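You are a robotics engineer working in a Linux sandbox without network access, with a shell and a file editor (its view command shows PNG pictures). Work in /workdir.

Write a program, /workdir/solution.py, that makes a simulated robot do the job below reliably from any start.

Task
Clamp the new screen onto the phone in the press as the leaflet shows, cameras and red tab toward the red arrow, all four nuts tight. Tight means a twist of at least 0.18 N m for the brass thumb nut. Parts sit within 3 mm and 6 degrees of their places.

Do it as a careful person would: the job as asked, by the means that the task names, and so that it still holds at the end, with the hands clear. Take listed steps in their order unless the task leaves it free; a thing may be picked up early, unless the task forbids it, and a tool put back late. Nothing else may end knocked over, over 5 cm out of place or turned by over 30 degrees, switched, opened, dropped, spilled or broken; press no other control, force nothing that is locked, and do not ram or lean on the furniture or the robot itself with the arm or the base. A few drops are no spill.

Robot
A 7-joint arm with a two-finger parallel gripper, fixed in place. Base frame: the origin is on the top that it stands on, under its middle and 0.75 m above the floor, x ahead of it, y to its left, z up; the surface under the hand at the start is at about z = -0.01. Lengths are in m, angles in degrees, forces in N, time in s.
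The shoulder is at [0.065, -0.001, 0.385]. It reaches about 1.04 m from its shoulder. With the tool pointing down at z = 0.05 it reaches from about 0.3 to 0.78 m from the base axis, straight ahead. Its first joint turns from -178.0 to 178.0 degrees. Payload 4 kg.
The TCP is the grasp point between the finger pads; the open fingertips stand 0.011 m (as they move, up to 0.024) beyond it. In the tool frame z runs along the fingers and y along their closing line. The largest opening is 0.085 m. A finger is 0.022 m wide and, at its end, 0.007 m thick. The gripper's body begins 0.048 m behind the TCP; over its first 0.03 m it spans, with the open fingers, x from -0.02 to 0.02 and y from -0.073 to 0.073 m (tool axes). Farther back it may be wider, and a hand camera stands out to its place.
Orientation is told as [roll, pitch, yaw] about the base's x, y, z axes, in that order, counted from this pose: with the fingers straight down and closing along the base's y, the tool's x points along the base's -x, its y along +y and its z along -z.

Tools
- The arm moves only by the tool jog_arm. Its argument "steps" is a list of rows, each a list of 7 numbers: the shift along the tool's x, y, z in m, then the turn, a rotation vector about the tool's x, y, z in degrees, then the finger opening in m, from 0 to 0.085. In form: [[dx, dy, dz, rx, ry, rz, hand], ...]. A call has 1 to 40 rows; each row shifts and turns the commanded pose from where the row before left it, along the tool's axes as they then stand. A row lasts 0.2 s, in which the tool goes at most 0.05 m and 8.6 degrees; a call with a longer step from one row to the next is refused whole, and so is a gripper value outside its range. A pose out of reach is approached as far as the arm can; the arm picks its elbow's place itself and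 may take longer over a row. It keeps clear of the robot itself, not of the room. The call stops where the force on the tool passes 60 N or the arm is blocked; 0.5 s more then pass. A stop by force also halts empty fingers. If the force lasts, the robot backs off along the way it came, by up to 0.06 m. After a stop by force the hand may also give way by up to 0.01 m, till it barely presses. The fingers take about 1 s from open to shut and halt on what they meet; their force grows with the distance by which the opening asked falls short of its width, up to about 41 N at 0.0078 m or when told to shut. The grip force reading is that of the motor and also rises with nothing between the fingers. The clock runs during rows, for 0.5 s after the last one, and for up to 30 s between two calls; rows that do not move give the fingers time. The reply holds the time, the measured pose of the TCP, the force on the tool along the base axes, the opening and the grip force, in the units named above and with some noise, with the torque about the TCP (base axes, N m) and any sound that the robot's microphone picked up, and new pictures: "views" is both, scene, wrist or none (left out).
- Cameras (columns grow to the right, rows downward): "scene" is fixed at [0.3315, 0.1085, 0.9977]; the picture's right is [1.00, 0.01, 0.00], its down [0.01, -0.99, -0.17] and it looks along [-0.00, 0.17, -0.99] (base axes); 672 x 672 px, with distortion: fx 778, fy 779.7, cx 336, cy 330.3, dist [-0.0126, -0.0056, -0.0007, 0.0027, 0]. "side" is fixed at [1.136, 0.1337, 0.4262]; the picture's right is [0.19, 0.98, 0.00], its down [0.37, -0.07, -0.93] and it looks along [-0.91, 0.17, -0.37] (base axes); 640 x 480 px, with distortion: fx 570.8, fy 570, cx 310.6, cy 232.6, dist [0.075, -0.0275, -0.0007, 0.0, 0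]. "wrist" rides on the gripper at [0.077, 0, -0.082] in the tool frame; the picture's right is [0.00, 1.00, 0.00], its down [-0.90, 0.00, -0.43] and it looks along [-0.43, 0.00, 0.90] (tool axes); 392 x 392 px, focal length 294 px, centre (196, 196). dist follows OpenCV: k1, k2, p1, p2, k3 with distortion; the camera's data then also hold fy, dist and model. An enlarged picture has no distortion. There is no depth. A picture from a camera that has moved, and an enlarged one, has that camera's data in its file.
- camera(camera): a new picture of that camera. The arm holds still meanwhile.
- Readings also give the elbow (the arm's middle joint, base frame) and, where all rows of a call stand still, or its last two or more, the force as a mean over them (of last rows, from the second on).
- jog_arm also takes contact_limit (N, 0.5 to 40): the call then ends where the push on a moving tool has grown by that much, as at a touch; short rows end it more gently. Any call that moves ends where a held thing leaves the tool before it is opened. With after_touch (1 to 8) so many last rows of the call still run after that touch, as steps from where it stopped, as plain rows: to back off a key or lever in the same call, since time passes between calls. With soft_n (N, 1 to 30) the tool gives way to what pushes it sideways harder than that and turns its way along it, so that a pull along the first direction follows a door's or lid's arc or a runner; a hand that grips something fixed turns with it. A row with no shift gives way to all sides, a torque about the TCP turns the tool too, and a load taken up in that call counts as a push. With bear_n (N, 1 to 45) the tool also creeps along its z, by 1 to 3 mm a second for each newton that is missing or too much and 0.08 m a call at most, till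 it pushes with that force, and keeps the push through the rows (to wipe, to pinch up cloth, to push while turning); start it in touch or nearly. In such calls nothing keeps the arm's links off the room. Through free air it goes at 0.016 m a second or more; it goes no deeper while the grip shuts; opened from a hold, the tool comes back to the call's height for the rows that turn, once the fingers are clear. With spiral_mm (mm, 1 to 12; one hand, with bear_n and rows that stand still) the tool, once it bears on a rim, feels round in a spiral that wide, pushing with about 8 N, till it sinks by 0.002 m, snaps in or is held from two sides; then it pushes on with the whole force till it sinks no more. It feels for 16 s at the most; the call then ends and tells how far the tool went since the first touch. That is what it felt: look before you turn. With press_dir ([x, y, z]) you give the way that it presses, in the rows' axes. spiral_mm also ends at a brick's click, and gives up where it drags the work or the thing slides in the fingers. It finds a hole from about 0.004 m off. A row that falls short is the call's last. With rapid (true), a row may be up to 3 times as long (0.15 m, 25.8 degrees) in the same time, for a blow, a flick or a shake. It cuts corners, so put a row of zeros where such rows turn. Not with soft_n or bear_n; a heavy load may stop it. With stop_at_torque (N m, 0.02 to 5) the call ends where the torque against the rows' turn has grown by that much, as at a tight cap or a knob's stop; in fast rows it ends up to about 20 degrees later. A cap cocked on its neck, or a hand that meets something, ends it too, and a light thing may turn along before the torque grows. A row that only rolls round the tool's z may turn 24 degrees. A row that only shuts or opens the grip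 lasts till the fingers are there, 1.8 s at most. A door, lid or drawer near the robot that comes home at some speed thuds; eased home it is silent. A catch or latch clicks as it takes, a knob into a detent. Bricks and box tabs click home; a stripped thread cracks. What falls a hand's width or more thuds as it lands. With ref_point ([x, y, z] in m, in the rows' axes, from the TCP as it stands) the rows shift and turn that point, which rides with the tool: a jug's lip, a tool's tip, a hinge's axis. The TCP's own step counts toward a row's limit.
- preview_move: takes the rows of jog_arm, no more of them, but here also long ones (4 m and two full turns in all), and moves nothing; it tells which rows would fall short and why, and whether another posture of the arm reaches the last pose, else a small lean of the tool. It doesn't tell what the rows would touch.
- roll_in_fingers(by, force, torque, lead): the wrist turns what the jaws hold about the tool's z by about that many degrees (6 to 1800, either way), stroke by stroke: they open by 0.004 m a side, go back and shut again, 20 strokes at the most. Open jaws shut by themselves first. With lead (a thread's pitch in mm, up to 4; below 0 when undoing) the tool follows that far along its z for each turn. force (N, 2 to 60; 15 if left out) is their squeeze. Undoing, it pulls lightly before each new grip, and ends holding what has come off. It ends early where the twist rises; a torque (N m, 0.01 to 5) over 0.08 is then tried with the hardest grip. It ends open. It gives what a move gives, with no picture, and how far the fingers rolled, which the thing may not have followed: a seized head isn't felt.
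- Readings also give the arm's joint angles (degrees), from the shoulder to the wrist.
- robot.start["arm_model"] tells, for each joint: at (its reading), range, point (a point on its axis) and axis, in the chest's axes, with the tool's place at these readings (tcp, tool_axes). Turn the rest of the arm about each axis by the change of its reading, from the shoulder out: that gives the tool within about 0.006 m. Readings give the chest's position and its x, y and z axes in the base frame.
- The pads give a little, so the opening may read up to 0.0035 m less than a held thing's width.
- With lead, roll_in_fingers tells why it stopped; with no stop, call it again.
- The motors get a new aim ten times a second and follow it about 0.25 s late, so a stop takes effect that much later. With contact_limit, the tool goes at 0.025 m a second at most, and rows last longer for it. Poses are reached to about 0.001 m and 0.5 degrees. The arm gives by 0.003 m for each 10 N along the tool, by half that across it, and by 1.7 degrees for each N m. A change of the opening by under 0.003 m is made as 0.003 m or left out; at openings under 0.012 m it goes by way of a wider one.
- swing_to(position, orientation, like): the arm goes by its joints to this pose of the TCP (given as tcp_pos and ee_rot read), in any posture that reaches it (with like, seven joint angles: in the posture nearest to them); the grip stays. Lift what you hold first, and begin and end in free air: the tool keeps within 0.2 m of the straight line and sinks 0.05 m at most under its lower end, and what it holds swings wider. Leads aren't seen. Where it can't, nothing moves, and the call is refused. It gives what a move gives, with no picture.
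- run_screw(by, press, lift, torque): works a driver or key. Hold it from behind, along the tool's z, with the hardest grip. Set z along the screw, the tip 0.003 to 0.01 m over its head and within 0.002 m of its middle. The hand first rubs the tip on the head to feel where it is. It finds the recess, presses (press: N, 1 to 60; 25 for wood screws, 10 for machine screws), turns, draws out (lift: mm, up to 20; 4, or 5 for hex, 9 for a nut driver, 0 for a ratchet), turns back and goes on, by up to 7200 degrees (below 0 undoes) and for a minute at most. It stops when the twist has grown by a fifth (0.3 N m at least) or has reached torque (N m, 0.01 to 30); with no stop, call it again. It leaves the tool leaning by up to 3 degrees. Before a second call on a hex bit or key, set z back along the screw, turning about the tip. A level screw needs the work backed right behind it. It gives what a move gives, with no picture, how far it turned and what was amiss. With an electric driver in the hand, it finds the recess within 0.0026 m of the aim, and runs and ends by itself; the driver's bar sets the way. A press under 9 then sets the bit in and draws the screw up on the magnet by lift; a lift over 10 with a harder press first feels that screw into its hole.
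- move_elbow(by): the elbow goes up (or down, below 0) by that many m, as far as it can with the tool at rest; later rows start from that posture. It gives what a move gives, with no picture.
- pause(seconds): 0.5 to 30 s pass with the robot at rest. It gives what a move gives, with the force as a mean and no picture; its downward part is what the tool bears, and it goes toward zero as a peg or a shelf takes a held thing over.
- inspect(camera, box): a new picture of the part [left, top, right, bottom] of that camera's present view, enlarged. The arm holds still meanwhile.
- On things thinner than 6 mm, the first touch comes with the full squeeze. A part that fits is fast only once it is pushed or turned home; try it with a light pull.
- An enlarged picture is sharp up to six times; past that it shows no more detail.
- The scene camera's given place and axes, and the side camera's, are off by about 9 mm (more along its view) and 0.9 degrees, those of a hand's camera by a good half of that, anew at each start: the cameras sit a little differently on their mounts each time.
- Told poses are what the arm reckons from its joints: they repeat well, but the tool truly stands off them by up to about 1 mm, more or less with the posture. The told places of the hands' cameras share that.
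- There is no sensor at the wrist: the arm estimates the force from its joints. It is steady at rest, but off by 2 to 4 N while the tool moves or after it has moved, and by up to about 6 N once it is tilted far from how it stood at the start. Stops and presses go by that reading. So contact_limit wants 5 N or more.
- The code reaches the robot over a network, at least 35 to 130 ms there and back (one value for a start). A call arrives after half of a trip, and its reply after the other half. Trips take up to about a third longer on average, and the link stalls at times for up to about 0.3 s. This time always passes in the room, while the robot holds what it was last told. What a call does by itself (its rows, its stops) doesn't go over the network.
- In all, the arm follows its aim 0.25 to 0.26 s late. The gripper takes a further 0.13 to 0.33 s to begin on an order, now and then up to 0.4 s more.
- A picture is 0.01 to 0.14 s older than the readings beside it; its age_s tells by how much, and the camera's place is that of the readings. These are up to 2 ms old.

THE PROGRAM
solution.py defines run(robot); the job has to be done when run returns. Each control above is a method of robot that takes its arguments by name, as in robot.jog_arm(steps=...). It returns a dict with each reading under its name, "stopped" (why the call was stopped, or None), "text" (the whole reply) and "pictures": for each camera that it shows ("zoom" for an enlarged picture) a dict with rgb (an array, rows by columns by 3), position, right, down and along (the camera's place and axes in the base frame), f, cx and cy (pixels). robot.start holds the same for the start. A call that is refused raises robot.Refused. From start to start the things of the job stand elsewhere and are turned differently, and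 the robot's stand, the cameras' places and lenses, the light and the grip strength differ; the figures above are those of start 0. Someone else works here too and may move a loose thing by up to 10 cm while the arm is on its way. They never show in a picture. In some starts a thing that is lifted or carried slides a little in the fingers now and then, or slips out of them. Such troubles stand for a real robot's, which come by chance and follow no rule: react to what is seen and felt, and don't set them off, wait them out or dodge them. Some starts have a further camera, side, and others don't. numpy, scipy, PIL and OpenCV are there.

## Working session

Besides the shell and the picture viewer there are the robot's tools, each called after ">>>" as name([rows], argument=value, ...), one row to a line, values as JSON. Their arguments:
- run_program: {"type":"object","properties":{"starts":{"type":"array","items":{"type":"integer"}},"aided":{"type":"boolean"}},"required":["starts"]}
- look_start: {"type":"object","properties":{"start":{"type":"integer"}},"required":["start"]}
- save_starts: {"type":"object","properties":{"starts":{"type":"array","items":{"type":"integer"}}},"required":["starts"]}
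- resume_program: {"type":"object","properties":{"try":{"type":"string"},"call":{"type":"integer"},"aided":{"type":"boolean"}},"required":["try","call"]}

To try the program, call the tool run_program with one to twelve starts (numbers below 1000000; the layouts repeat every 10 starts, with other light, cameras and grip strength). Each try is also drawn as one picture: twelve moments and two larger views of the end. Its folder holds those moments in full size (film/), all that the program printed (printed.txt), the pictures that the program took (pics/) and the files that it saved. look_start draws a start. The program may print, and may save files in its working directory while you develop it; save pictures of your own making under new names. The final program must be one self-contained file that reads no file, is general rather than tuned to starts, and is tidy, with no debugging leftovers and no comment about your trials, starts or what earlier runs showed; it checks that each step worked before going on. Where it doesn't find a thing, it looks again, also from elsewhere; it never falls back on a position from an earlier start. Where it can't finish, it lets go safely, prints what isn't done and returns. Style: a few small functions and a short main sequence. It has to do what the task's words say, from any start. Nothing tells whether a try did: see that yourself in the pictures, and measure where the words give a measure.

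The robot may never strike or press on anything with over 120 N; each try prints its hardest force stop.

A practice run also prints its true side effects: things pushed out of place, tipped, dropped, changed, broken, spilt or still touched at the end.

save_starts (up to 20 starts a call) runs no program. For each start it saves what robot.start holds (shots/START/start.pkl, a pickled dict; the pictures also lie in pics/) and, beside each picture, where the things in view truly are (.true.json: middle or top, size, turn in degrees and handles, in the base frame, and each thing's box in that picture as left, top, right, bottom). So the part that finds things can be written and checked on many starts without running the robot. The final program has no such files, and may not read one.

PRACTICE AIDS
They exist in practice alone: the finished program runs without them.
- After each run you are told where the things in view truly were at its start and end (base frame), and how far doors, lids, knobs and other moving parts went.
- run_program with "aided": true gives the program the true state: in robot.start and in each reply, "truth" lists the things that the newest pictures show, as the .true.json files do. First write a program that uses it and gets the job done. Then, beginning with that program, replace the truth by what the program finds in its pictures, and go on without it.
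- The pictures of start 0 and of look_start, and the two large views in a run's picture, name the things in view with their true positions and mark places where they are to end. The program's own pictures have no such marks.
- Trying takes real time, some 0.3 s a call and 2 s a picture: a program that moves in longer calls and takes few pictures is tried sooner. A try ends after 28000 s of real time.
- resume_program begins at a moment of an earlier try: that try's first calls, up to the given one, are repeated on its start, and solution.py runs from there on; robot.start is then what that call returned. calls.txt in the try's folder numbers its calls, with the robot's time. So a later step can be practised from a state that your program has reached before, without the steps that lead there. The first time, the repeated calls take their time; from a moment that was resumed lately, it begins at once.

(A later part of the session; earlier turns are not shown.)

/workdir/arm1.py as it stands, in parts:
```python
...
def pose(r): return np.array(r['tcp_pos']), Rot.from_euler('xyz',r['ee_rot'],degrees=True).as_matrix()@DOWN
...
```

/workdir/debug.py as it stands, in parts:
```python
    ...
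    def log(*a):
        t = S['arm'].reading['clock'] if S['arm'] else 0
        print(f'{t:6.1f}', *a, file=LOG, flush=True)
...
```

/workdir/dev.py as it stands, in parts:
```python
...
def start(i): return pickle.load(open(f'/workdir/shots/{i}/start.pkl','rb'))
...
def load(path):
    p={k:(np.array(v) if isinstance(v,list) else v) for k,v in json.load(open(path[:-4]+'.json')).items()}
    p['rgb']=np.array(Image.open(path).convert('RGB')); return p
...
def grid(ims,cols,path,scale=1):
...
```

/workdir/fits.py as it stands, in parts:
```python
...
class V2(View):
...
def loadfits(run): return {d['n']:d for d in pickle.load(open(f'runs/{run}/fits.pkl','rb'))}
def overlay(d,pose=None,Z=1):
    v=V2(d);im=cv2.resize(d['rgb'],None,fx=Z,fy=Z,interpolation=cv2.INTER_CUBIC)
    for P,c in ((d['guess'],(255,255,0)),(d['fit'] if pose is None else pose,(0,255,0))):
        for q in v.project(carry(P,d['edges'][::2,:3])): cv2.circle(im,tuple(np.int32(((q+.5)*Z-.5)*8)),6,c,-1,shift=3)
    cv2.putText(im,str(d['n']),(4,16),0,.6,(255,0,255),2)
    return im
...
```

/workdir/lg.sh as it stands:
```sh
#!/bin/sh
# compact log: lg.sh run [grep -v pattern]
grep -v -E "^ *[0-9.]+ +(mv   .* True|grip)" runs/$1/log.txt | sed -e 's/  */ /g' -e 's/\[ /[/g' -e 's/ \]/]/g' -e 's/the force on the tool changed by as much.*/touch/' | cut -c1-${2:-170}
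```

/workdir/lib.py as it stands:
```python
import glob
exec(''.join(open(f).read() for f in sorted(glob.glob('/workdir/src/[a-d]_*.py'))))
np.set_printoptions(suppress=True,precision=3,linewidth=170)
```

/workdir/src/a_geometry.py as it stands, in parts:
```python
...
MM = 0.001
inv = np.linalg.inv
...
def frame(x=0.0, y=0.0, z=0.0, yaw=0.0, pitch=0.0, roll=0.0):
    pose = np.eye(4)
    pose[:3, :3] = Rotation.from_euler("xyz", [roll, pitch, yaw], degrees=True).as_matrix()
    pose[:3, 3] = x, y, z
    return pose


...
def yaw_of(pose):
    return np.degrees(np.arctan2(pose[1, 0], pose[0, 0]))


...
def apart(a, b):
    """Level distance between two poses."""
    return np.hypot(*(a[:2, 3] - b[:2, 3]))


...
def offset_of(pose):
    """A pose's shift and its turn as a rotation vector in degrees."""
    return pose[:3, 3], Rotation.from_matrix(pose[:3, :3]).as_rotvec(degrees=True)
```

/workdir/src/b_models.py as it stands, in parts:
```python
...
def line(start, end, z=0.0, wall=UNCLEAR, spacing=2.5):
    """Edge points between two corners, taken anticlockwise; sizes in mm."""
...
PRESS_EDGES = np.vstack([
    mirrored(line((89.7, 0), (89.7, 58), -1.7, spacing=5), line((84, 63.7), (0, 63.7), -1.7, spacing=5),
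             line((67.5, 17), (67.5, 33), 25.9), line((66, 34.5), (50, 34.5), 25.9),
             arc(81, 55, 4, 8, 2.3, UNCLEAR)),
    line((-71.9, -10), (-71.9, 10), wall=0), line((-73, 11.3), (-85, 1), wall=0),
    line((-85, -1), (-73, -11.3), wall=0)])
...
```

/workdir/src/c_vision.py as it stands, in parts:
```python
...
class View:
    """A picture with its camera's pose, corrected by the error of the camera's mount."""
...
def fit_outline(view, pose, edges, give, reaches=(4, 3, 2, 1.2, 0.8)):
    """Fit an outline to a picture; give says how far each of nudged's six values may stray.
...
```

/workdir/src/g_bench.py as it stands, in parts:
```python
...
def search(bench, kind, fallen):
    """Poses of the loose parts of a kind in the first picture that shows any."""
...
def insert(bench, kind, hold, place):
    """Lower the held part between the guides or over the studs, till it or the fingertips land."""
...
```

```bash
cd /workdir; for s in 15 19; do echo == $s; ./lg.sh 017_start$s 175 | sed -n '7,34p'; done
```

```text
== 15
 33.1 mv L (421.4,-279.0,3.2 y-44.98 t0.00) False [0.2 -0.1 -32.] [-0.1 0.1 -0.1] [-32 53 8 104 -16 22 7] [1.5 0.1 0.] 0.0583 stopped in row 14: touch
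 33.1 PRESS (421.4,-279.0,15.7 y-44.98 t0.00) [8.4 6.2 6.] [0.1 0.5 -0.3]
 37.1 fit 6 (308.5,-118.1,15.2 y-43.56 t0.00) d [-1.6 -0.1 0.4] [0. -0. 1.4] share 0.99
 37.1 FOUND black cushion (308.5,-118.1,15.2 y-43.56 t0.00)
 41.5 fit 7 (307.5,-117.4,15.4 y-43.49 t0.01) d [-1.2 -0.1 0.2] [0. -0. 0.1] share 0.98
 44.4 mv L (307.5,-117.4,19.4 y-43.49 t0.00) True [0.2 -0.2 -0.1] [0.2 -0.2 0.] [-29 53 -4 138 -16 -11 -1] [0.2 -0.3 -2.4] 0.0713 
 47.0 PICKED black cushion (307.5,-117.4,15.4 y-43.49 t0.00) hold [-0.4 0. 7.9] [-0.1 0.1 -0.]
 51.2 fit 8 (422.4,-279.2,62.0 y-44.74 t0.31) d [-0.2 -0.1 -0.2] [-0. -0. 0.1] share 0.86
 54.2 mv L (421.8,-279.4,26.7 y-44.98 t0.07) False [0.3 0. -26.5] [-0.2 0.3 -0.2] [-33 51 6 105 -10 24 2] [-1.4 1.4 1.4] 0.058 stopped in row 6: touch
 56.6 mv L (421.8,-279.4,26.7 y-44.98 t0.07) False [-0.1 0.3 -26.2] [0.1 0.3 0.1] [-34 51 5 105 -11 23 2] [1.1 -0.1 2.1] 0.058 stopped in row 5: touch
 59.1 mv L (422.5,-280.1,26.7 y-44.98 t0.07) False [0.5 0. -27.6] [-0.1 0.4 0.1] [-33 50 6 104 -11 24 2] [1.6 0.3 -2.1] 0.058 stopped in row 5: touch
 63.0 mv L (421.1,-278.7,26.7 y-44.98 t0.07) False [0. -0.1 -8.9] [-0.1 -0.1 0.1] [-34 53 5 104 -11 22 2] [1.7 -0.9 0.6] 0.058 stopped in row 12: touch
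 63.0 INSERTED black cushion hold [-0.6 -0. 7.5] [0. -0.1 -0.] at [-1. 0.1 7.4] [-0.1 0.1 -0.1]
 66.7 fit 9 (421.0,-278.4,21.3 y-45.01 t0.00) d [-0.7 0.2 0.6] [0. 0. -0.] share 0.94
 66.7 INPLACE black cushion
 69.4 fit 10 (244.4,-184.5,17.4 y-43.65 t0.00) d [-0. -1.2 0.7] [0. 0. -1.7] share 0.84
 69.4 FOUND phone (244.4,-184.5,17.4 y-43.65 t0.00)
 73.9 fit 11 (243.5,-183.6,17.2 y-43.14 t0.01) d [-1.2 0. -0.2] [-0. 0. 0.5] share 0.95
 77.0 mv L (243.5,-183.6,20.2 y-43.14 t0.00) True [-0.2 -0.3 -0.2] [-0.1 0. -0.1] [-48 53 -3 140 -12 -14 14] [0.1 -0.4 -1.8] 0.0716 
 79.6 PICKED phone (243.5,-183.6,17.2 y-43.14 t0.00) hold [0. 0.1 6.9] [0.1 -0. 0.1]
 84.0 fit 12 (421.4,-278.2,63.4 y-45.98 t0.15) d [-0.9 0.5 -0.] [0. 0. -0.8] share 0.82
 86.9 mv L (422.1,-279.7,32.8 y-44.98 t0.22) False [-0.8 -0.1 -22.1] [0.2 0.3 0.1] [-32 50 8 105 -16 24 7] [0.7 0.6 -1.4] 0.058 stopped in row 5: touch
 90.2 mv L (422.1,-279.7,32.8 y-44.98 t0.22) False [1.4 -0.1 -11.6] [0. 0.7 -0.1] [-32 52 8 105 -16 22 7] [0.6 -0.5 0.1] 0.058 stopped in row 10: touch
 93.7 mv L (422.8,-280.4,32.8 y-44.98 t0.22) False [-0. 0.3 -11.5] [0. 0.3 -0.1] [-32 52 8 104 -16 23 7] [0.4 -0.6 2.2] 0.058 stopped in row 9: touch
 97.2 mv L (421.4,-279.0,32.8 y-44.98 t0.22) False [0.1 0.1 -10.7] [-0.1 -0.4 -0.2] [-32 52 8 104 -16 24 7] [1. 0.1 -1.] 0.058 stopped in row 10: touch
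 97.2 INSERTED phone hold [-1.1 -0. 6.5] [-0. -0.2 -0.] at [-1. -0.1 9.3] [-0.1 0.4 0.2]
 101.2 fit 13 (418.1,-278.1,23.8 y-45.57 t0.00) d [-2.9 -1.7 -3.9] [0. -0. -0.6] share 0.70
 101.2 !! NOT IN PLACE phone
== 19
 29.4 mv L (421.1,-278.6,-3.7 y-44.98 t0.00) False [0.1 0.1 -38.8] [0. -0. -0.1] [-47 54 -15 104 30 25 -33] [2.6 -0.2 1.2] 0.0584 stopped in row 11: touch
 29.4 PRESS (421.1,-278.6,15.6 y-44.98 t0.00) [1.1 0.9 -3.3] [-0.4 0.2 0.2]
 33.5 fit 6 (319.7,-67.1,15.4 y-31.76 t0.01) d [-0.6 0.1 0.8] [0. -0. 1.2] share 0.95
 33.5 FOUND black cushion (319.7,-67.1,15.4 y-31.76 t0.01)
 39.0 fit 7 (318.9,-67.3,14.9 y-31.81 t0.01) d [-0.6 -0.6 -0.5] [-0. 0. -0.1] share 0.98
 41.9 mv L (318.9,-67.3,19.0 y-31.81 t0.00) True [-0.3 0.3 0.1] [-0.2 -0.1 -0.1] [-5 54 12 139 37 -16 -55] [0.2 -0.2 0.5] 0.0713 
 44.7 PICKED black cushion (318.9,-67.3,14.9 y-31.81 t0.00) hold [0. -0.2 8.2] [-0.1 0. 0.]
 54.7 fit 8 (421.1,-278.0,61.2 y-45.08 t0.10) d [0.1 0.4 -0.1] [0. -0. 0.] share 0.82
 57.9 mv L (421.6,-279.0,26.9 y-44.98 t0.06) False [-0.2 0.5 -24.9] [-0. 0.4 0.1] [-66 62 -45 104 -114 -44 118] [-0.1 0.6 0.2] 0.058 stopped in row 6: touch
 60.5 mv L (421.6,-279.0,26.9 y-44.98 t0.06) False [0.1 0.7 -24.8] [0.1 0.6 0.1] [-65 62 -45 104 -113 -43 117] [1. 1.7 0.5] 0.058 stopped in row 6: touch
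 63.1 mv L (422.3,-279.8,26.9 y-44.98 t0.06) False [-0.7 0.3 -25.6] [0.1 0. 0.1] [-66 62 -45 103 -115 -44 119] [-0.1 0.3 -0.5] 0.058 stopped in row 6: touch
 67.0 mv L (420.9,-278.3,26.9 y-44.98 t0.06) False [-0.1 0.3 -8.6] [0. -0.5 0.] [-65 64 -44 103 -113 -43 118] [-0.4 0.3 1.4] 0.058 stopped in row 12: touch
 67.0 INSERTED black cushion hold [-0.7 -0. 7.7] [-0. -0.1 -0.] at [-1.2 -0.3 7.1] [0. 0.5 -0.]
 77.6 fit 9 (421.7,-279.0,20.3 y-45.01 t0.01) d [0.7 0.1 -0.3] [-0. 0. -0.] share 0.92
 77.6 INPLACE black cushion
 83.5 fit 10 (270.8,-144.4,16.7 y-31.58 t0.00) d [0.8 0.1 0.1] [-0. 0. -1.6] share 0.89
 83.5 FOUND phone (270.8,-144.4,16.7 y-31.58 t0.00)
 90.8 fit 11 (269.4,-144.9,16.7 y-31.49 t0.02) d [-0.9 -1.2 -0.] [0. 0. 0.1] share 0.97
 94.0 mv L (269.4,-144.9,19.7 y-31.49 t0.00) True [-0.3 0.5 -0.4] [-0. 0.1 0.1] [-57 60 -29 141 -56 -30 62] [1.5 1.2 0.1] 0.0715 
 96.7 PICKED phone (269.4,-144.9,16.7 y-31.49 t0.00) hold [0.6 -0.4 6.7] [-0.1 -0.1 -0.1]
 101.6 fit 12 (421.0,-276.9,63.8 y-45.21 t0.13) d [-1.2 0.9 0.5] [0. 0. -0.5] share 0.89
 104.8 mv L (422.0,-279.4,32.4 y-44.98 t0.06) False [-0.8 -0. -21.5] [-0.2 0.3 -0.4] [-62 59 -39 104 -120 -39 122] [0. 0.3 1.2] 0.058 stopped in row 5: touch
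 107.2 mv L (422.0,-279.4,32.4 y-44.98 t0.06) False [0.8 -0.2 -22.4] [-0.1 0. 0.1] [-62 59 -39 103 -120 -40 122] [0.6 0.3 1.8] 0.058 stopped in row 5: touch
 109.7 mv L (422.7,-280.1,32.4 y-44.98 t0.06) False [0.3 -0.2 -22.] [0. 0.3 -0.2] [-62 59 -39 103 -120 -40 122] [0.1 0.9 1.5] 0.058 stopped in row 5: touch
 112.1 mv L (421.2,-278.7,32.4 y-44.98 t0.06) False [-0.4 0. -21.3] [-0. -0.3 -0.2] [-62 59 -40 103 -120 -40 123] [-0.1 0.7 1.6] 0.058 stopped in row 5: touch
 114.5 mv L (422.7,-278.7,32.4 y-44.98 t0.06) False [0.6 -0.9 -22.6] [0.1 -0.3 0.3] [-62 60 -40 103 -121 -40 123] [0.5 1.2 0.9] 0.058 stopped in row 5: touch
 118.0 mv L (421.2,-280.1,32.4 y-44.98 t0.06) False [-0. -0.1 -11.1] [-0.1 0.4 -0.1] [-62 60 -38 104 -118 -38 121] [2.3 0.8 1.1] 0.058 stopped in row 10: touch
 118.0 INSERTED phone hold [-1.2 -0. 6.3] [-0. -0.1 -0.] at [0. -0.9 9.6] [-0.1 -0.4 0.1]
```

```bash
cd /workdir; cat fits.py; ls runs/017_start19/pics | tail -8
```

```text
import sys,pickle
from lib import *
from dev import grid
class V2(View):
    def __init__(s,d): s.pose=d['pose'];s.told=d['told'];s.lens=d['lens'];s.rgb=np.float32(d['rgb'])
def loadfits(run): return {d['n']:d for d in pickle.load(open(f'runs/{run}/fits.pkl','rb'))}
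def overlay(d,pose=None,Z=1):
    v=V2(d);im=cv2.resize(d['rgb'],None,fx=Z,fy=Z,interpolation=cv2.INTER_CUBIC)
    for P,c in ((d['guess'],(255,255,0)),(d['fit'] if pose is None else pose,(0,255,0))):
        for q in v.project(carry(P,d['edges'][::2,:3])): cv2.circle(im,tuple(np.int32(((q+.5)*Z-.5)*8)),6,c,-1,shift=3)
    cv2.putText(im,str(d['n']),(4,16),0,.6,(255,0,255),2)
    return im
if __name__=='__main__':
    F=loadfits(sys.argv[1]);ns=list(map(int,sys.argv[2:]))
    grid([overlay(F[n]) for n in ns],min(4,len(ns)),'v/a.png')
062_wrist.json
062_wrist.png
068_zoom.json
068_zoom.png
078_zoom.json
078_zoom.png
098_zoom.json
098_zoom.png
```

```bash
cd /workdir; python3 - <<'EOF'
from fits import *
A=loadfits('017_start15');B=loadfits('017_start19')
print(sorted(A),sorted(B))
grid([overlay(A[9]),overlay(A[12]),overlay(A[13]),overlay(B[9]),overlay(B[12]),overlay(B[max(k for k in B if k<16)])],3,'v/a.png')
EOF
```

```text
[1, 2, 3, 4, 5, 6, 7, 8, 9, 10, 11, 12, 13, 14, 15, 18, 25, 49, 50, 51, 52] [1, 2, 3, 4, 5, 6, 7, 8, 9, 10, 11, 12, 13]
```

View /workdir/v/a.png

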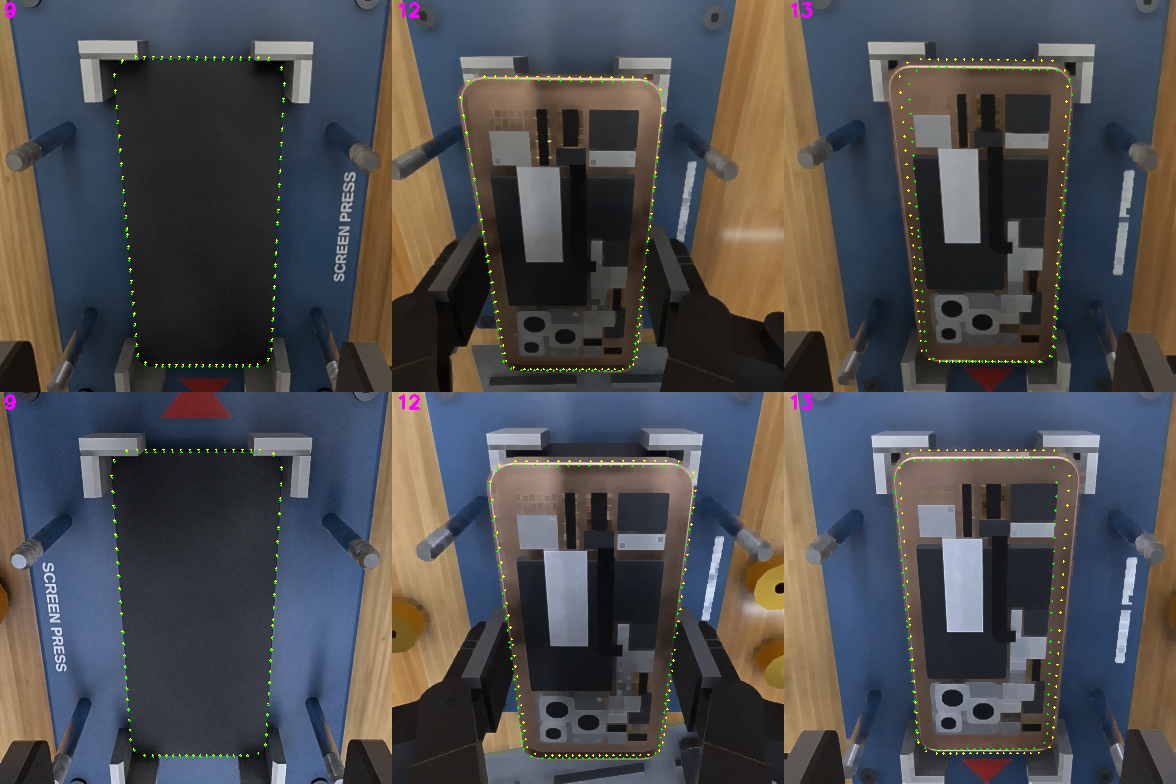

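```bash
cd /workdir; ./lg.sh 017_start11 165 | awk '$1>195 && $1<335' | grep -v "fit.*share 0\.[0-7]" | head -40; echo; for s in 10 12 13 14 16 17 18; do echo == $s; grep -E "PRESS|INSERTED" runs/017_start$s/log.txt | head -8 | sed -e 's/  */ /g' -e 's/\[ /[/g' -e 's/ \]/]/g' -e 's/INSERTED//'| cut -c1-120; done
```

```text
 195.2 mv L (588.5,-406.9,28.5 y-40.06 t0.00) True [0.2 0.1 -0.] [-0.1 -0.1 -0.2] [-35 73 6 49 -7 57 1] [-0.6 -0.8 0.4] 0.0316 
 197.4 PICKED clamp bar (588.5,-406.9,19.9 y-40.06 t0.00) hold [-0.3 -0. 9.1] [0.1 0. -0.3]
 201.8 fit 33 (448.2,-305.1,96.4 y44.86 t0.10) d [0.3 0. -0.2] [0. -0. -0.] share 0.81
 204.8 mv L (448.4,-304.9,65.0 y44.88 t0.25) False [0.4 0.3 -23.5] [-0.3 0. 0.1] [-46 50 -12 96 17 34 68] [-1.4 0.7 -0.6] 0.018 stopped in row 5: touch
 207.3 mv L (448.4,-304.9,65.0 y44.88 t0.25) False [0.4 0.6 -23.7] [-0.4 0. -0.] [-46 50 -12 97 17 34 68] [-0.5 -1.4 -0.5] 0.018 stopped in row 5: touch
 209.8 mv L (449.1,-304.2,65.0 y44.88 t0.25) False [-0. 0. -23.3] [0.3 -0.1 0.1] [-46 50 -13 96 17 35 68] [-0.1 -0.9 0.9] 0.018 stopped in row 5: touch
 213.5 mv L (447.7,-305.6,65.0 y44.88 t0.25) False [-0.1 -0. -9.6] [0.3 0. -0.] [-46 52 -12 96 17 33 68] [-1.1 -0.2 -1.2] 0.018 stopped in row 12: touch
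 213.5 INSERTED clamp bar hold [-0.8 -0. 9.4] [-0. -0.3 -0.] at [-1.2 0.1 8.1] [0.3 -0. 0.]
 216.9 fit 34 (447.9,-305.2,64.4 y44.75 t0.01) d [0.1 0.2 7.3] [-0. 0. -0.1] share 0.89
 216.9 !! NOT IN PLACE clamp bar
 277.0 fit 127 (624.4,-365.4,19.4 y-40.12 t0.00) d [-0.1 0.7 -0.7] [0. -0. -1.] share 0.80
 277.0 FOUND clamp bar (624.4,-365.4,19.4 y-40.12 t0.00)
 281.4 fit 128 (622.8,-365.7,19.5 y-39.99 t0.00) d [-1. -1.2 0.1] [0. -0. 0.1] share 0.88
 284.5 mv L (622.8,-365.7,28.1 y-39.99 t0.00) True [0.1 0. -0.1] [0.1 -0.1 -0.2] [-30 73 8 48 -9 58 -2] [-0.1 -1.3 -0.2] 0.0309 
 286.7 PICKED clamp bar (622.8,-365.7,19.5 y-39.99 t0.00) hold [-0.3 -0.1 9.8] [-0.1 0. 0.2]
 291.2 fit 129 (449.0,-304.2,97.2 y44.32 t0.20) d [1.3 0.4 -0.2] [-0. -0. -0.1] share 0.89
 294.2 mv L (447.7,-305.6,64.8 y44.88 t0.21) False [0.9 0.3 -24.] [-0.2 -0.2 -0.] [-45 50 -12 96 16 34 69] [-1.3 -1.5 -0.2] 0.018 stopped in row 5: touch
 297.3 mv L (447.7,-305.6,64.8 y44.88 t0.21) False [-0.5 0.1 -15.6] [-0.1 0.1 -0.] [-46 51 -12 96 16 33 69] [-1.1 -1.9 1.4] 0.018 stopped in row 8: touch
 299.8 mv L (448.4,-304.9,64.8 y44.88 t0.21) False [0.6 -0. -23.9] [-0.1 -0. 0.1] [-46 50 -12 96 16 34 69] [-1. -0.9 -0.4] 0.018 stopped in row 4: touch
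 302.9 mv L (447.0,-306.3,64.8 y44.88 t0.21) False [0.2 0.1 -15.4] [-0.1 0.1 -0.] [-46 51 -12 96 16 33 69] [-2.4 -0.5 0.3] 0.018 stopped in row 9: touch
 306.1 mv L (447.0,-304.9,64.8 y44.88 t0.21) False [-0.5 0.3 -15.9] [-0.1 0.1 -0.] [-46 51 -12 97 16 33 69] [-1.3 -0.8 1.4] 0.018 stopped in row 8: touch
 309.3 mv L (448.4,-306.3,64.8 y44.88 t0.21) False [-0.5 -0. -15.3] [0.1 -0.1 0.1] [-46 51 -12 96 16 34 69] [-2.3 -0.5 0.2] 0.018 stopped in row 8: touch
 311.9 mv L (449.2,-304.2,64.8 y44.88 t0.21) False [0.9 -0. -23.8] [0.1 -0. 0.1] [-46 50 -12 96 16 35 69] [-0.6 -0.8 -1.] 0.018 stopped in row 5: touch
 315.1 mv L (446.3,-307.0,64.8 y44.88 t0.21) False [0.8 0.3 -15.6] [-0. -0.1 0.1] [-46 51 -12 96 16 34 69] [0.1 -1.2 0.2] 0.018 stopped in row 9: touch
 315.1 !! insert the clamp bar does not go in
 321.5 !! carry_in the clamp bar does not go in
 323.7 mv L (622.7,-365.4,0.1 y-39.96 t0.18) False [0.3 -0.4 -29.1] [-0.1 -0.1 -0.1] [-30 73 7 48 -8 58 -3] [-0.5 -2.2 -0.6] 0.018 stopped in row 8: touch
 328.8 FOUND clamp bar (624.5,-364.5,19.6 y-40.02 t0.00)
 333.6 fit 134 (623.3,-364.4,19.8 y-39.90 t0.00) d [-1. -0.7 0.2] [0. 0. 0.1] share 0.87

== 10
 31.8 PRESS (345.7,349.8,5.9 y0.00 t0.00) [-1.8 5.5 -2.7] [0.4 -0.2 -0.1]
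 58.0  black cushion hold [-0.8 -0. 7.7] [-0. 0.1 0.] at [0.1 0.3 7.3] [-0.1 -0. -0.]
 83.5  phone hold [-0.9 -0. 6.2] [-0. 0.1 0.] at [-0.6 0.7 8.9] [-0.3 -0.3 -0.]
 134.8  new screen hold [-0.2 -0. 17.1] [-0. 0.1 0.] at [-0.4 0.7 -0.5] [-0.1 0. 0.1]
 171.6  orange pad hold [0. -0. 10.6] [0. -2.5 -0.] at [-0.2 0. 3.7] [0.1 -0.1 0.]
 197.4  pressure plate hold [0.3 -0. 7.6] [-0. 0.1 0.] at [-0.6 0.6 -0.1] [0.1 0. 0.1]
 223.1  clamp bar hold [0.7 -0. 7.9] [0. 0.1 0.] at [0.2 -0.7 6.] [0.1 0.1 -0.1]
 249.6  clamp bar hold [0.5 -0. 14.2] [0. 0. 0.] at [0.5 -0.1 -0.4] [-0. -0.3 -0.3]
== 12
 29.7 PRESS (344.6,350.1,5.7 y-0.07 t0.00) [-4.9 5.5 -6.9] [0.3 0.5 -0.]
 51.6  black cushion hold [-0.3 -0. 8.2] [0. 0.2 0.] at [-0.3 0.3 6.7] [-0.2 0.2 -0.]
 83.0  phone hold [-1.2 -0. 7.8] [0. 0.1 0.] at [-1.7 0.1 3.5] [-0.1 -0. 0.1]
 114.7  new screen hold [-2.1 -0. 12.6] [-0. 10.2 0.] at [-1.2 -0.2 2.3] [0.2 0.3 -0.1]
 148.3  orange pad hold [1.1 -0. 13.7] [-0. 0.2 0.] at [-0.5 0.6 0.] [0.1 0.2 0.1]
 175.8  pressure plate hold [0.1 -0. 8.4] [-0. 0.1 0.] at [0. 0.4 2.9] [0.1 0. 0.1]
 200.1  clamp bar hold [-0.1 -0. 10.7] [-0. -0. -0.] at [-0.3 -0.2 3.3] [-0. 0.2 0.3]
 225.7  clamp bar hold [-0.1 -0. 9.8] [0. 0. 0.] at [-0.1 0. 7.7] [0.1 -0. 0.3]
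== 13
 29.5 PRESS (420.9,-279.4,15.9 y-45.09 t0.00) [3.7 3.7 1.3] [-0.4 0.3 0.]
 51.8  black cushion hold [0.8 -0. 8.2] [-0. -0. -0.] at [0.5 -0.1 6.8] [-0. 0. 0.1]
 76.8  phone hold [1.2 -0. 7.7] [0. 0. 0.] at [0. 0.3 3.2] [-0.1 -0. -0.2]
 102.0  new screen hold [2.1 -0. 9.6] [-0. -0.1 -0.] at [1.2 -0.1 3.3] [0.2 -0.2 -0.]
 136.0  orange pad hold [3.1 -0. 7.9] [-0.1 -0. 180.] at [-1.8 0.9 5.9] [-0.3 0.2 0.2]
 158.9  pressure plate hold [0.8 -0. 8.7] [-0.1 -0. 180.] at [-0.4 0.2 -0.1] [0.2 0. 0.3]
 184.4  clamp bar hold [1.7 -0. 9.4] [-0.1 -0. 180.] at [-0.2 0.6 4.6] [0. -0.2 0.3]
 211.2  clamp bar hold [1.5 -0. 8.8] [-0.1 -0. 180.] at [-0.4 0.6 5.1] [-0.1 -0.1 -0.3]
== 14
 31.1 PRESS (345.2,351.3,6.0 y0.02 t0.00) [-0.2 0.5 6.3] [0.2 0.4 0.3]
 68.8  black cushion hold [0.5 -0. 8.3] [0. -0.1 -0.] at [0. -0.9 6.6] [0.1 -0.1 0.2]
 146.8  phone hold [0. -0. 6.3] [-0. -0.1 -0.] at [1.5 -0.9 9.5] [0. -0.6 0.1]
 369.1  phone hold [-0.2 -0. 7.6] [0. -0.1 -0.] at [-2.2 -0.5 3.7] [0.1 0.7 -0.1]
== 16
 31.9 PRESS (345.2,350.3,5.9 y-0.13 t0.00) [-0.7 -1.7 -5.] [0.2 -0. 0.6]
 111.7  black cushion hold [-1. -0. 7.8] [0. -0. -0.] at [-0.8 -0.2 6.8] [0. 0.1 -0.1]
 139.8  phone hold [-2. -0. 5.9] [-0. -0. -0.] at [0.7 -0.1 9.6] [-0.2 -0.2 -0.1]
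 201.9  phone hold [-2.4 -0. 6.8] [-0. 0. 0.] at [-2.1 -0.2 8.] [-0.1 -0. 0.]
== 17
 37.0 PRESS (344.7,349.8,5.8 y0.09 t0.00) [-2.4 3.5 -8.4] [0.5 0.4 0.1]
 61.4  black cushion hold [-0. -0. 8.4] [0.2 -0. 180.] at [0.3 -0.2 6.4] [0. 0. -0.2]
 87.8  phone hold [-0.6 -0. 6.4] [0. 0.2 0.] at [-1.4 0.2 4.4] [-0.2 0.1 -0.1]
 186.7  new screen hold [-0.3 -0. 10.5] [0. -0. 180.] at [0.4 -0. 2.1] [0.1 -0.1 0.]
 232.7  orange pad hold [0.2 -0. 11.5] [-3.5 -0. 180.] at [-0.1 0.6 2.7] [0. -0. 0.1]
 275.2  pressure plate hold [-0.6 -0. 9.1] [0.1 -0. 180.] at [0. -0.5 -0.1] [-0.2 0.1 -0.1]
 301.3  clamp bar hold [0.9 -0. 9.5] [0.1 -0. 180.] at [0.4 0.1 4.5] [-0.1 -0. 0.]
 328.8  clamp bar hold [-0.3 -0. 12.3] [-0. -0. 180.] at [-0.2 0.3 1.6] [0.1 0.1 0.1]
== 18
 29.4 PRESS (421.9,-279.9,16.6 y-45.02 t0.00) [-2. -2.8 2.5] [-0.6 0.3 0.1]
 68.5  black cushion hold [-2.4 -0. 7.6] [0. -0. 180.] at [2.1 0. 6.8] [-0.1 -0.1 0.]
 108.5  phone hold [-2.1 -0. 6.8] [-0. 5. 0.] at [-1.2 -0. 9.4] [-0. -0.1 -0.1]
```

```bash
cd /workdir; cat lib.py dev.py | head -60; ls shots/18 shots/18/pics; python3 -c "
import json;d=json.load(open('shots/18/pics/000_scene.true.json'));print(str(d)[:900])"; grep MOUNT runs/017_start1[38]/log.txt | sed -e 's/  */ /g' | cut -c1-420; for s in 13 18; do ./lg.sh 017_start$s | head -5; done
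```

```text
import glob
exec(''.join(open(f).read() for f in sorted(glob.glob('/workdir/src/[a-d]_*.py'))))
np.set_printoptions(suppress=True,precision=3,linewidth=170)
import pickle, json, numpy as np, cv2
from PIL import Image
def start(i): return pickle.load(open(f'/workdir/shots/{i}/start.pkl','rb'))
def truth(i):
    out=[]
    for c in ('scene','wrist','side'):
        try:
            for t in json.load(open(f'/workdir/shots/{i}/pics/000_{c}.true.json'))['things']:
                if not any(o['name']==t['name'] and o['centre']==t['centre'] for o in out): out.append(t)
        except FileNotFoundError: pass
    return out
def load(path):
    p={k:(np.array(v) if isinstance(v,list) else v) for k,v in json.load(open(path[:-4]+'.json')).items()}
    p['rgb']=np.array(Image.open(path).convert('RGB')); return p
def ray(p,uv):
    K=np.array([[p['f'],0,p['cx']],[0,p.get('fy',p['f']),p['cy']],[0,0,1.]])
    n=cv2.undistortPoints(np.array([[uv]],float),K,np.array(p.get('dist',np.zeros(5)),float))[0,0]
    d=n[0]*p['right']+n[1]*p['down']+p['along']; return d/np.linalg.norm(d)
def tri(obs):
    A=np.zeros((3,3));b=np.zeros(3)
    for p,uv in obs:
        d=ray(p,uv);M=np.eye(3)-np.outer(d,d);A+=M;b+=M@p['position']
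    return np.linalg.solve(A,b)
def hit(p,uv,z):
    d=ray(p,uv);return p['position']+d*(z-p['position'][2])/d[2]
def grid(ims,cols,path,scale=1):
    h=max(i.shape[0] for i in ims);w=max(i.shape[1] for i in ims)
    rows=(len(ims)+cols-1)//cols
    G=np.zeros((rows*h,cols*w,3),np.uint8)
    for k,i in enumerate(ims):
        if i.ndim==2: i=np.dstack([i]*3)
        G[k//cols*h:k//cols*h+i.shape[0],k%cols*w:k%cols*w+i.shape[1]]=i
    if scale!=1: G=cv2.resize(G,None,fx=scale,fy=scale,interpolation=cv2.INTER_AREA)
    Image.fromarray(G).save(path)
shots/18:
pics
start.pkl

shots/18/pics:
000_scene.json
000_scene.png
000_scene.true.json
000_side.json
000_side.png
000_side.true.json
000_wrist.json
000_wrist.png
000_wrist.true.json
{'time_s': 0.0, 'things': [{'name': 'black rubber cushion', 'centre': [0.277, -0.107, 0.013], 'size': [0.124, 0.058, 0.005], 'yaw': -48.0, 'tilt': 0, 'foot_top_z': [0.01, 0.015], 'box': [343, 181, 389, 253]}, {'name': 'screenless phone', 'centre': [0.209, -0.169, 0.014], 'size': [0.124, 0.058, 0.007], 'yaw': -48.0, 'tilt': 0, 'foot_top_z': [0.01, 0.017], 'box': [294, 193, 340, 264]}, {'name': 'new screen', 'centre': [0.144, -0.228, 0.012], 'size': [0.124, 0.058, 0.003], 'yaw': -48.0, 'tilt': 0, 'foot_top_z': [0.01, 0.013], 'box': [248, 206, 293, 277]}, {'name': 'orange silicone pad', 'centre': [0.464, -0.519, 0.013], 'size': [0.124, 0.058, 0.006], 'yaw': -41.0, 'tilt': 0, 'foot_top_z': [0.01, 0.016], 'box': [325, 430, 379, 508]}, {'name': 'pressure plate', 'centre': [0.523, -0.453, 0.015], 'size': [0.124, 0.058, 0.01], 'yaw': -41.0, 'tilt': 0, 'foot_top_z': [0.01, 0.02], 'box': [372, 412
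runs/017_start13/log.txt: 23.3 MOUNT [3.7 3.4 2. ] [-0.4 0.3 0. ] (420.9,-279.4,15.2 y-45.09 t0.00) ['[ 0. -0.1 0.2] [0. 0.1 0. ]', '[-0.1 -0. -0.1] [-0.1 -0. -0. ]', '[ 0.1 -0. 0.2] [-0.1 -0.1 0. ]', '[ 0. -0.1 -0. ] [ 0.2 -0.1 -0. ]', '[0.1 0.2 0.4] [ 0.1 -0.1 0. ]']
runs/017_start18/log.txt: 22.6 MOUNT [-2. -1.7 0.1] [-0.6 0.3 0.1] (421.9,-279.9,19.2 y-45.02 t0.00) ['[-0. 0.3 -0. ] [ 0.1 -0.2 -0. ]', '[-0.1 0.1 -0.2] [-0.1 -0.3 -0. ]', '[ 0.1 -0.2 0.4] [-0.1 -0. -0. ]', '[-0. -0. 0.2] [-0. 0. -0.]', '[0.1 0.1 0.4] [ 0.3 -0.1 0. ]']
 8.9 fit 1 (428.6,-279.8,15.2 y-45.19 t0.44) d [0.7 -3.1 6.] [0.3 -0.3 -0.2] share 0.91
 12.2 fit 2 (422.0,-287.1,15.0 y-45.22 t0.55) d [-0. -4.8 4.7] [-0.4 -0.4 -0.2] share 0.97
 15.6 fit 3 (428.9,-279.8,15.6 y-45.19 t0.47) d [1.2 -6.2 7.6] [0.2 -0.4 -0.2] share 0.99
 19.5 fit 4 (419.7,-271.7,15.1 y-45.23 t0.60) d [-0.4 -0.6 4.8] [0.5 0.3 -0.2] share 0.96
 23.3 fit 5 (429.0,-279.5,15.0 y-45.17 t0.63) d [0.8 -1.7 4.8] [0.5 -0.4 -0.2] share 0.98
 8.2 fit 1 (422.7,-280.9,19.2 y-45.10 t0.97) d [0.7 -2.3 7.6] [0.5 -0.8 -0.1] share 0.96
 11.6 fit 2 (420.7,-280.8,18.9 y-45.09 t1.02) d [-0. -5.8 4.7] [-0.7 -0.8 -0.1] share 0.99
 15.0 fit 3 (422.8,-281.4,20.0 y-45.06 t0.73) d [1.2 -5.8 8.] [0.3 -0.7 -0.1] share 0.98
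 18.8 fit 4 (423.0,-278.7,19.3 y-45.09 t0.72) d [-0.4 -0. 5.1] [0.5 0.5 -0.1] share 0.96
 22.6 fit 5 (422.9,-281.1,19.1 y-45.06 t0.93) d [0.9 -1. 7.1] [0.6 -0.7 -0.1] share 0.98
```

```bash
cd /workdir; cat runs/017_start18/pics/$(ls runs/017_start18/pics | grep zoom.json | sed -n 6p); echo; cat > t20.py <<'EOF'
from fits import *
import re,sys
np.set_printoptions(precision=1)
for s in (18,13,16,15,11,10):
    run=f'017_start{s}';F=loadfits(run);log=open(f'runs/{run}/log.txt').read()
    x,y,z,yaw=map(float,re.search(r'PRESS \((.*?),(.*?),(.*?) y(.*?) ',log).groups());press=frame(x*MM,y*MM,z*MM,yaw)
    print('==',s,'press',x,y,z)
    k=0
    for n,d in F.items():
        if n<6 or apart(d['tool'],press)>0.03 or d['tool'][2,3]>0.14: continue
        v=V2(d);p,sh=fit_outline(v,press,PRESS_EDGES,[5,5,5,3,1,1],(3,2,1.2,0.8))
        a,b=offset_of(inv(press)@p)
        print(n,'tool z',round(d['tool'][2,3]*1e3),'yaw',round(yaw_of(inv(press)@d['tool'])),'press off',a*1e3,b,round(sh,2),'part vs that press',offset_of(inv(p)@d['fit'])[0]*1e3)
        k+=1
        if k==4:break
EOF
python3 t20.py
```

```text
{"position": [0.4768, -0.3347, 0.1515], "right": [-0.7095, -0.7047, 0.0009], "down": [-0.6371, 0.6418, 0.4268], "along": [-0.3013, 0.3022, -0.9044], "f": 329.7, "cx": 192.6, "cy": 171.9, "age_s": 0.04}
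== 18 press 421.9 -279.9 16.6
8 tool z 69 yaw 0 press off [-0.5 -0.  -0. ] [ 0.1 -0.   0. ] 0.45 part vs that press [-0.5 -0.2 45.3]
9 tool z 130 yaw 0 press off [-0.4 -0.1 -0.4] [ 0.1 -0.1 -0. ] 0.96 part vs that press [-0.1  0.   5.8]
15 tool z 71 yaw 0 press off [-0.4  0.1 -0.2] [ 0.1 -0.1 -0. ] 0.5 part vs that press [ 0.8  0.4 48.4]
16 tool z 129 yaw 0 press off [-0.4 -0.  -0.4] [ 0.1 -0.1 -0. ] 0.91 part vs that press [-3.7  1.6  6.5]
== 13 press 420.9 -279.4 15.9
8 tool z 69 yaw 0 press off [-0.7 -0.  -0. ] [0.1 0.  0. ] 0.46 part vs that press [ 0.7 -1.  45. ]
9 tool z 130 yaw 0 press off [-0.4 -0.  -0.1] [-0.  -0.1 -0. ] 0.91 part vs that press [-0.  -0.3  5.6]
13 tool z 70 yaw 0 press off [2.3 0.2 0.4] [-0.2  0.3 -0.3] 0.57 part vs that press [-2.  -0.3 46.1]
14 tool z 129 yaw 0 press off [-0.5 -0.  -0. ] [-0.  -0.1 -0. ] 0.89 part vs that press [-0.6 -0.1 11. ]
== 16 press 345.2 350.3 5.9
8 tool z 59 yaw 0 press off [-0.4  0.1 -0.1] [ 0.   0.1 -0.1] 0.49 part vs that press [-0.8  0.2 44.9]
11 tool z 60 yaw 0 press off [-0.6 -0.  -0.2] [ 0.1  0.  -0. ] 0.47 part vs that press [ 1.2 -0.3 46.2]
12 tool z 120 yaw 0 press off [-0.3 -0.1 -0.3] [ 0. -0.  0.] 0.92 part vs that press [0.6 0.2 6. ]
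15 tool z 60 yaw 0 press off [-0.5  0.  -0.1] [ 0.  -0.1 -0.1] 0.57 part vs that press [ 0.3  0.6 48.5]
== 15 press 421.4 -279.0 15.7
8 tool z 69 yaw 0 press off [-0.6  0.   0.4] [ 0.1  0.  -0.1] 0.42 part vs that press [ 1.4  0.6 45.9]
9 tool z 129 yaw 0 press off [-0.7  0.   0.1] [ 0.  -0.1 -0. ] 0.93 part vs that press [-0.   0.2  5.5]
12 tool z 70 yaw 0 press off [-0.9 -0.1  0.3] [ 0.1 -0.1 -0. ] 0.5 part vs that press [ 0.4  0.7 47.4]
13 tool z 129 yaw 0 press off [-0.3 -0.2  0.2] [ 0.  -0.1 -0. ] 0.88 part vs that press [-2.7 -1.5  7.9]
== 11 press 421.1 -278.5 16.1
8 tool z 70 yaw 0 press off [-0.3 -0.5 -0.3] [ 0.1  0.1 -0. ] 0.47 part vs that press [ 0.2  0.8 42.3]
9 tool z 131 yaw 0 press off [-0.2 -0.4 -0.1] [ 0.   0.1 -0. ] 0.93 part vs that press [0.3 0.2 5.8]
12 tool z 71 yaw 0 press off [-0.1 -0.4 -0.2] [ 0.1  0.1 -0. ] 0.45 part vs that press [-1.3  1.6 48. ]
13 tool z 130 yaw 0 press off [-0.2 -0.4 -0.2] [0.1 0.  0. ] 0.83 part vs that press [-0.2  0.4 11.4]
== 10 press 345.7 349.8 5.9
8 tool z 59 yaw 0 press off [-1.3 -0.7 -0.2] [ 1.1  0.  -0.1] 0.46 part vs that press [ 1.9  0.7 45.5]
9 tool z 119 yaw 0 press off [-0.3 -0.3 -0.3] [ 0. -0.  0.] 0.9 part vs that press [ 0.3 -0.   5.5]
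12 tool z 61 yaw 0 press off [ 1.8 -0.4  0.6] [0.  0.7 0.2] 0.49 part vs that press [-2.8 -0.6 48.1]
13 tool z 120 yaw 0 press off [-0.3 -0.3 -0.2] [ 0.  -0.1 -0. ] 0.82 part vs that press [-1.  -0.1 10.5]
```

```bash
cd /workdir; sed -e 's/  */ /g' -e 's/\[ /[/g' -e 's/ \]/]/g' -e 's/the force on the tool changed by as much.*/touch/' runs/017_start18/log.txt | awk '$1>33 && $1<72' | cut -c1-150
```

```text
 33.4 mv (281.9,-168.1,306.6 y-45.02 t0.00) True [-0.1 -0.3 0.4] [-0.3 -0.1 -0.] [-24 3 13 123 0 53 -6] [-0.5 0.8 -2.4] 0.0583 
 33.4 fit 6 (279.0,-107.8,16.2 y132.06 t0.00) d [0.8 0.2 0.6] [0. -0. 0.1] share 0.85
 33.4 FOUND black cushion (279.0,-107.8,16.2 y132.06 t0.00)
 36.3 mv (279.0,-107.8,130.6 y-47.94 t0.00) True [0.5 0. 0.4] [-0.2 0.1 0.2] [-23 29 4 143 -14 7 -7] [0.1 0.1 0.3] 0.0713 
 37.7 mv (279.0,-107.8,55.7 y-47.94 t0.00) True [-0.1 -0.1 0.2] [0.2 0. 0.2] [-29 47 -4 144 -13 -12 -7] [-0.4 -1.2 -1.1] 0.0713 
 37.7 fit 7 (278.1,-107.4,15.7 y132.20 t0.00) d [0.9 0.4 -0.6] [-0. -0. 0.1] share 0.99
 38.9 mv (278.1,-107.4,39.1 y-47.80 t0.00) True [0.2 -0.2 -0.1] [0.2 -0. -0.3] [-30 50 -4 144 -13 -15 -7] [0.4 -0.5 -1.3] 0.0713 
 40.4 mv L (278.1,-107.4,19.7 y-47.80 t0.00) True [0.6 0.3 0.3] [0.2 -0. -0.2] [-30 55 -5 143 -12 -19 -7] [-0.2 0.3 1.1] 0.0713 
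 41.2 mv (278.1,-107.4,23.1 y-47.80 t0.00) True [0.4 0.1 0.5] [0.2 -0. -0.3] [-30 54 -5 143 -12 -18 -7] [0.4 1.1 0.2] 0.0713 
 43.0 grip 0 0.058 36.8
 43.0 PICKED black cushion (278.1,-107.4,15.7 y132.20 t0.00) hold [-0.7 0. 7.2] [-0.2 0.3 179.9]
 44.2 mv (278.2,-107.5,70.1 y-47.71 t0.06) True [0. 0.1 0.1] [0.1 0. 0.2] [-29 43 -3 145 -13 -8 -7] [0.4 0. -1.2] 0.058 
 47.4 mv (264.3,-122.2,70.1 y-45.02 t0.00) True [0.7 -0.5 -0.4] [0. -0.3 0.1] [-51 47 -27 144 -67 -22 52] [-0.9 1.1 -0.5] 0.058 
 50.2 mv (422.4,-280.4,70.1 y-45.02 t0.00) True [0.1 0.1 0.6] [-0. 0.2 0.2] [-14 53 35 105 -50 37 36] [0.8 0.7 -1.6] 0.058 
 50.2 fit 8 (421.0,-279.3,61.8 y134.95 t0.21) d [1.1 0.2 -0.2] [0. 0. 0.2] share 0.86
 51.4 mv (423.6,-281.6,59.2 y-45.02 t0.03) True [-0.5 -0.3 -0.1] [-0. 0.1 0.1] [-15 55 34 105 -51 36 36] [-0.4 0.9 -0.8] 0.058 
 53.0 mv L (423.6,-281.6,27.7 y-45.02 t0.03) False [0.5 -0. -27.1] [-0. 0.5 0.1] [-15 55 34 105 -51 35 37] [-1.9 0.6 1.4] 0.058 stopped in row 5: touc
 53.7 mv (423.6,-281.6,59.2 y-45.02 t0.03) True [0.1 -0.3 0.] [0.2 0. 0.2] [-15 55 34 104 -50 37 36] [0. 0.1 -1.4] 0.058 
 55.3 mv L (423.6,-281.6,27.7 y-45.02 t0.03) False [-0.2 0.5 -26.7] [-0.1 0.4 0.2] [-15 55 33 105 -51 35 37] [-1.4 0.6 0.8] 0.058 stopped in row 5: to
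 56.0 mv (422.9,-280.9,59.2 y-45.02 t0.03) True [0.4 -0.3 0.] [0.1 -0.5 -0.2] [-15 55 34 104 -50 37 36] [0.2 0.2 -1.7] 0.058 
 57.6 mv L (422.9,-280.9,27.7 y-45.02 t0.03) False [-0. 0.2 -26.3] [0.1 0. -0.1] [-16 55 33 105 -51 35 37] [0.4 0.3 -0.8] 0.058 stopped in row 5: touc
 58.5 mv (424.3,-282.3,59.2 y-45.02 t0.03) True [-0.2 -0.4 0.4] [-0.1 -0.5 -0.1] [-15 55 34 104 -49 37 35] [-0.5 1.1 -1.6] 0.058 
 60.1 mv L (424.3,-282.3,27.7 y-45.02 t0.03) False [0.5 -0.9 -27.3] [-0.1 0.2 -0.2] [-16 55 33 104 -50 36 36] [0.5 0.4 1.5] 0.058 stopped in row 5: to
 60.8 mv (422.9,-282.3,59.2 y-45.02 t0.03) True [-0.4 -0.4 0.6] [-0. -0.3 -0.1] [-16 55 34 104 -50 36 36] [0.5 0.1 -0.1] 0.058 
 62.4 mv L (422.9,-282.3,27.7 y-45.02 t0.03) False [-0.7 -0.6 -26.3] [0.1 0. -0.1] [-16 55 33 105 -50 35 36] [0.6 2.2 0.] 0.058 stopped in row 5: touc
 63.1 mv (424.3,-280.9,59.2 y-45.02 t0.03) True [-0.4 0.4 0.] [0.1 -0.1 -0.] [-16 54 33 104 -50 36 36] [0.3 1.3 -1.1] 0.058 
 64.7 mv L (424.3,-280.9,27.7 y-45.02 t0.03) False [-0.1 -0.2 -27.1] [0.1 0. -0.] [-16 55 33 105 -50 35 36] [0.3 1.2 1.2] 0.058 stopped in row 5: touc
 65.4 mv (422.2,-280.2,59.2 y-45.02 t0.03) True [0.1 -0. 0.2] [0.1 -0.1 -0.] [-16 54 33 105 -50 36 36] [0.4 0.8 -0.9] 0.058 
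 68.5 mv L (422.2,-280.2,27.7 y-45.02 t0.03) False [-0.1 0. -8.3] [0.1 -0.1 -0.] [-17 57 31 104 -51 33 37] [-0.2 0.9 0.9] 0.058 stopped in row 13: tou
 68.5 INSERTED black cushion hold [-2.4 -0. 7.6] [0. -0. 180.] at [2.1 0. 6.8] [-0.1 -0.1 0.]
 69.7 grip 0.067 0.0676 0.0
 71.2 mv (422.2,-280.1,130.6 y-45.01 t0.06) True [0.4 -0.2 -0.3] [-0.1 -0.3 -0.] [-12 47 39 104 -41 44 29] [-0.1 -0.5 -1.2] 0.0676 
```

```bash
cd /workdir; cat > t21.py <<'EOF'
from fits import *
import re,json,glob
np.set_printoptions(precision=2)
run='017_start18';F=loadfits(run)
print(open(f'runs/{run}/calls.txt').read().split('\n')[20][:200])
def plan(d,pose,cx,cy,hx,hy,step=0.08*MM):
    v=V2(d);im=np.uint8(np.nan_to_num(v.plan(pose@frame(cx*MM,cy*MM),hx*MM,hy*MM,step)[0]).clip(0,255))
    im=np.uint8(255*(im/255)**0.6)
    for x in range(int(cx-hx),int(cx+hx)+1):
        u=int(round((x-cx+hx)*MM/step));cv2.line(im,(u,0),(u,10 if x%5 else 20),(0,255,0) if x!=62 else (255,0,0),1)
    for y in range(int(cy-hy),int(cy+hy)+1):
        u=int(round((y-cy+hy)*MM/step));cv2.line(im,(0,u),(10 if y%5 else 20,u),(0,255,0) if abs(y)!=29 else (255,0,0),1)
    return im
press=frame(.4219,-.2799,.0166,-45.02)@frame(x=-0.4*MM)
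ims=[plan(F[8],F[8]['fit']@frame(yaw=180),60,24,14,14),plan(F[9],press@frame(z=0.026),60,24,14,14),plan(F[9],press@frame(z=0.005),60,24,14,14),plan(F[9],press@frame(z=0.026),60,-24,14,14),
 plan(F[15],F[15]['fit'],60,24,14,14),plan(F[15],F[15]['fit'],60,-24,14,14),plan(F[3],press@frame(z=0.026),60,24,14,14),plan(F[4],press@frame(z=0.026),60,24,14,14)]
grid(ims,4,'v/a.png')
EOF
python3 t21.py; python3 - <<'EOF'
import sys; sys.path.insert(0,'/workdir')
from lib import *
from dev import start
for i in (10,11,13,15,16,18,1):
    s=start(i);r,p,y=s['ee_rot'];P=frame(*s['tcp_pos'],y,p,r)@frame(pitch=180)
    a,b=offset_of(inv(P)@View(s['pictures']['wrist']).told);print(i,a*1e3,b,s['ee_rot'])
EOF
```

```text
21 34.4 s preview_move
10 [ 76.8    -0.557 -81.701] [-19.925 -20.     88.375] [0.1, 0.0, 0.0]
11 [ 76.801   0.266 -81.4  ] [-20.18  -19.941  88.351] [0.0, 0.0, -0.1]
13 [ 77.6  -0.1 -81.5] [-20.024 -20.025  88.442] [0.0, 0.0, 0.0]
15 [ 76.657   0.443 -81.733] [-19.926 -20.113  88.393] [0.1, -0.1, 0.0]
16 [ 76.2   0.6 -81.4] [-20.006 -19.979  88.535] [0.0, 0.0, 0.0]
18 [ 76.457   0.4   -81.834] [-19.907 -20.004  88.399] [0.0, -0.1, 0.0]
1 [ 77.3  -0.5 -81.4] [-19.97  -19.954  88.49 ] [0.0, 0.0, 0.0]
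```

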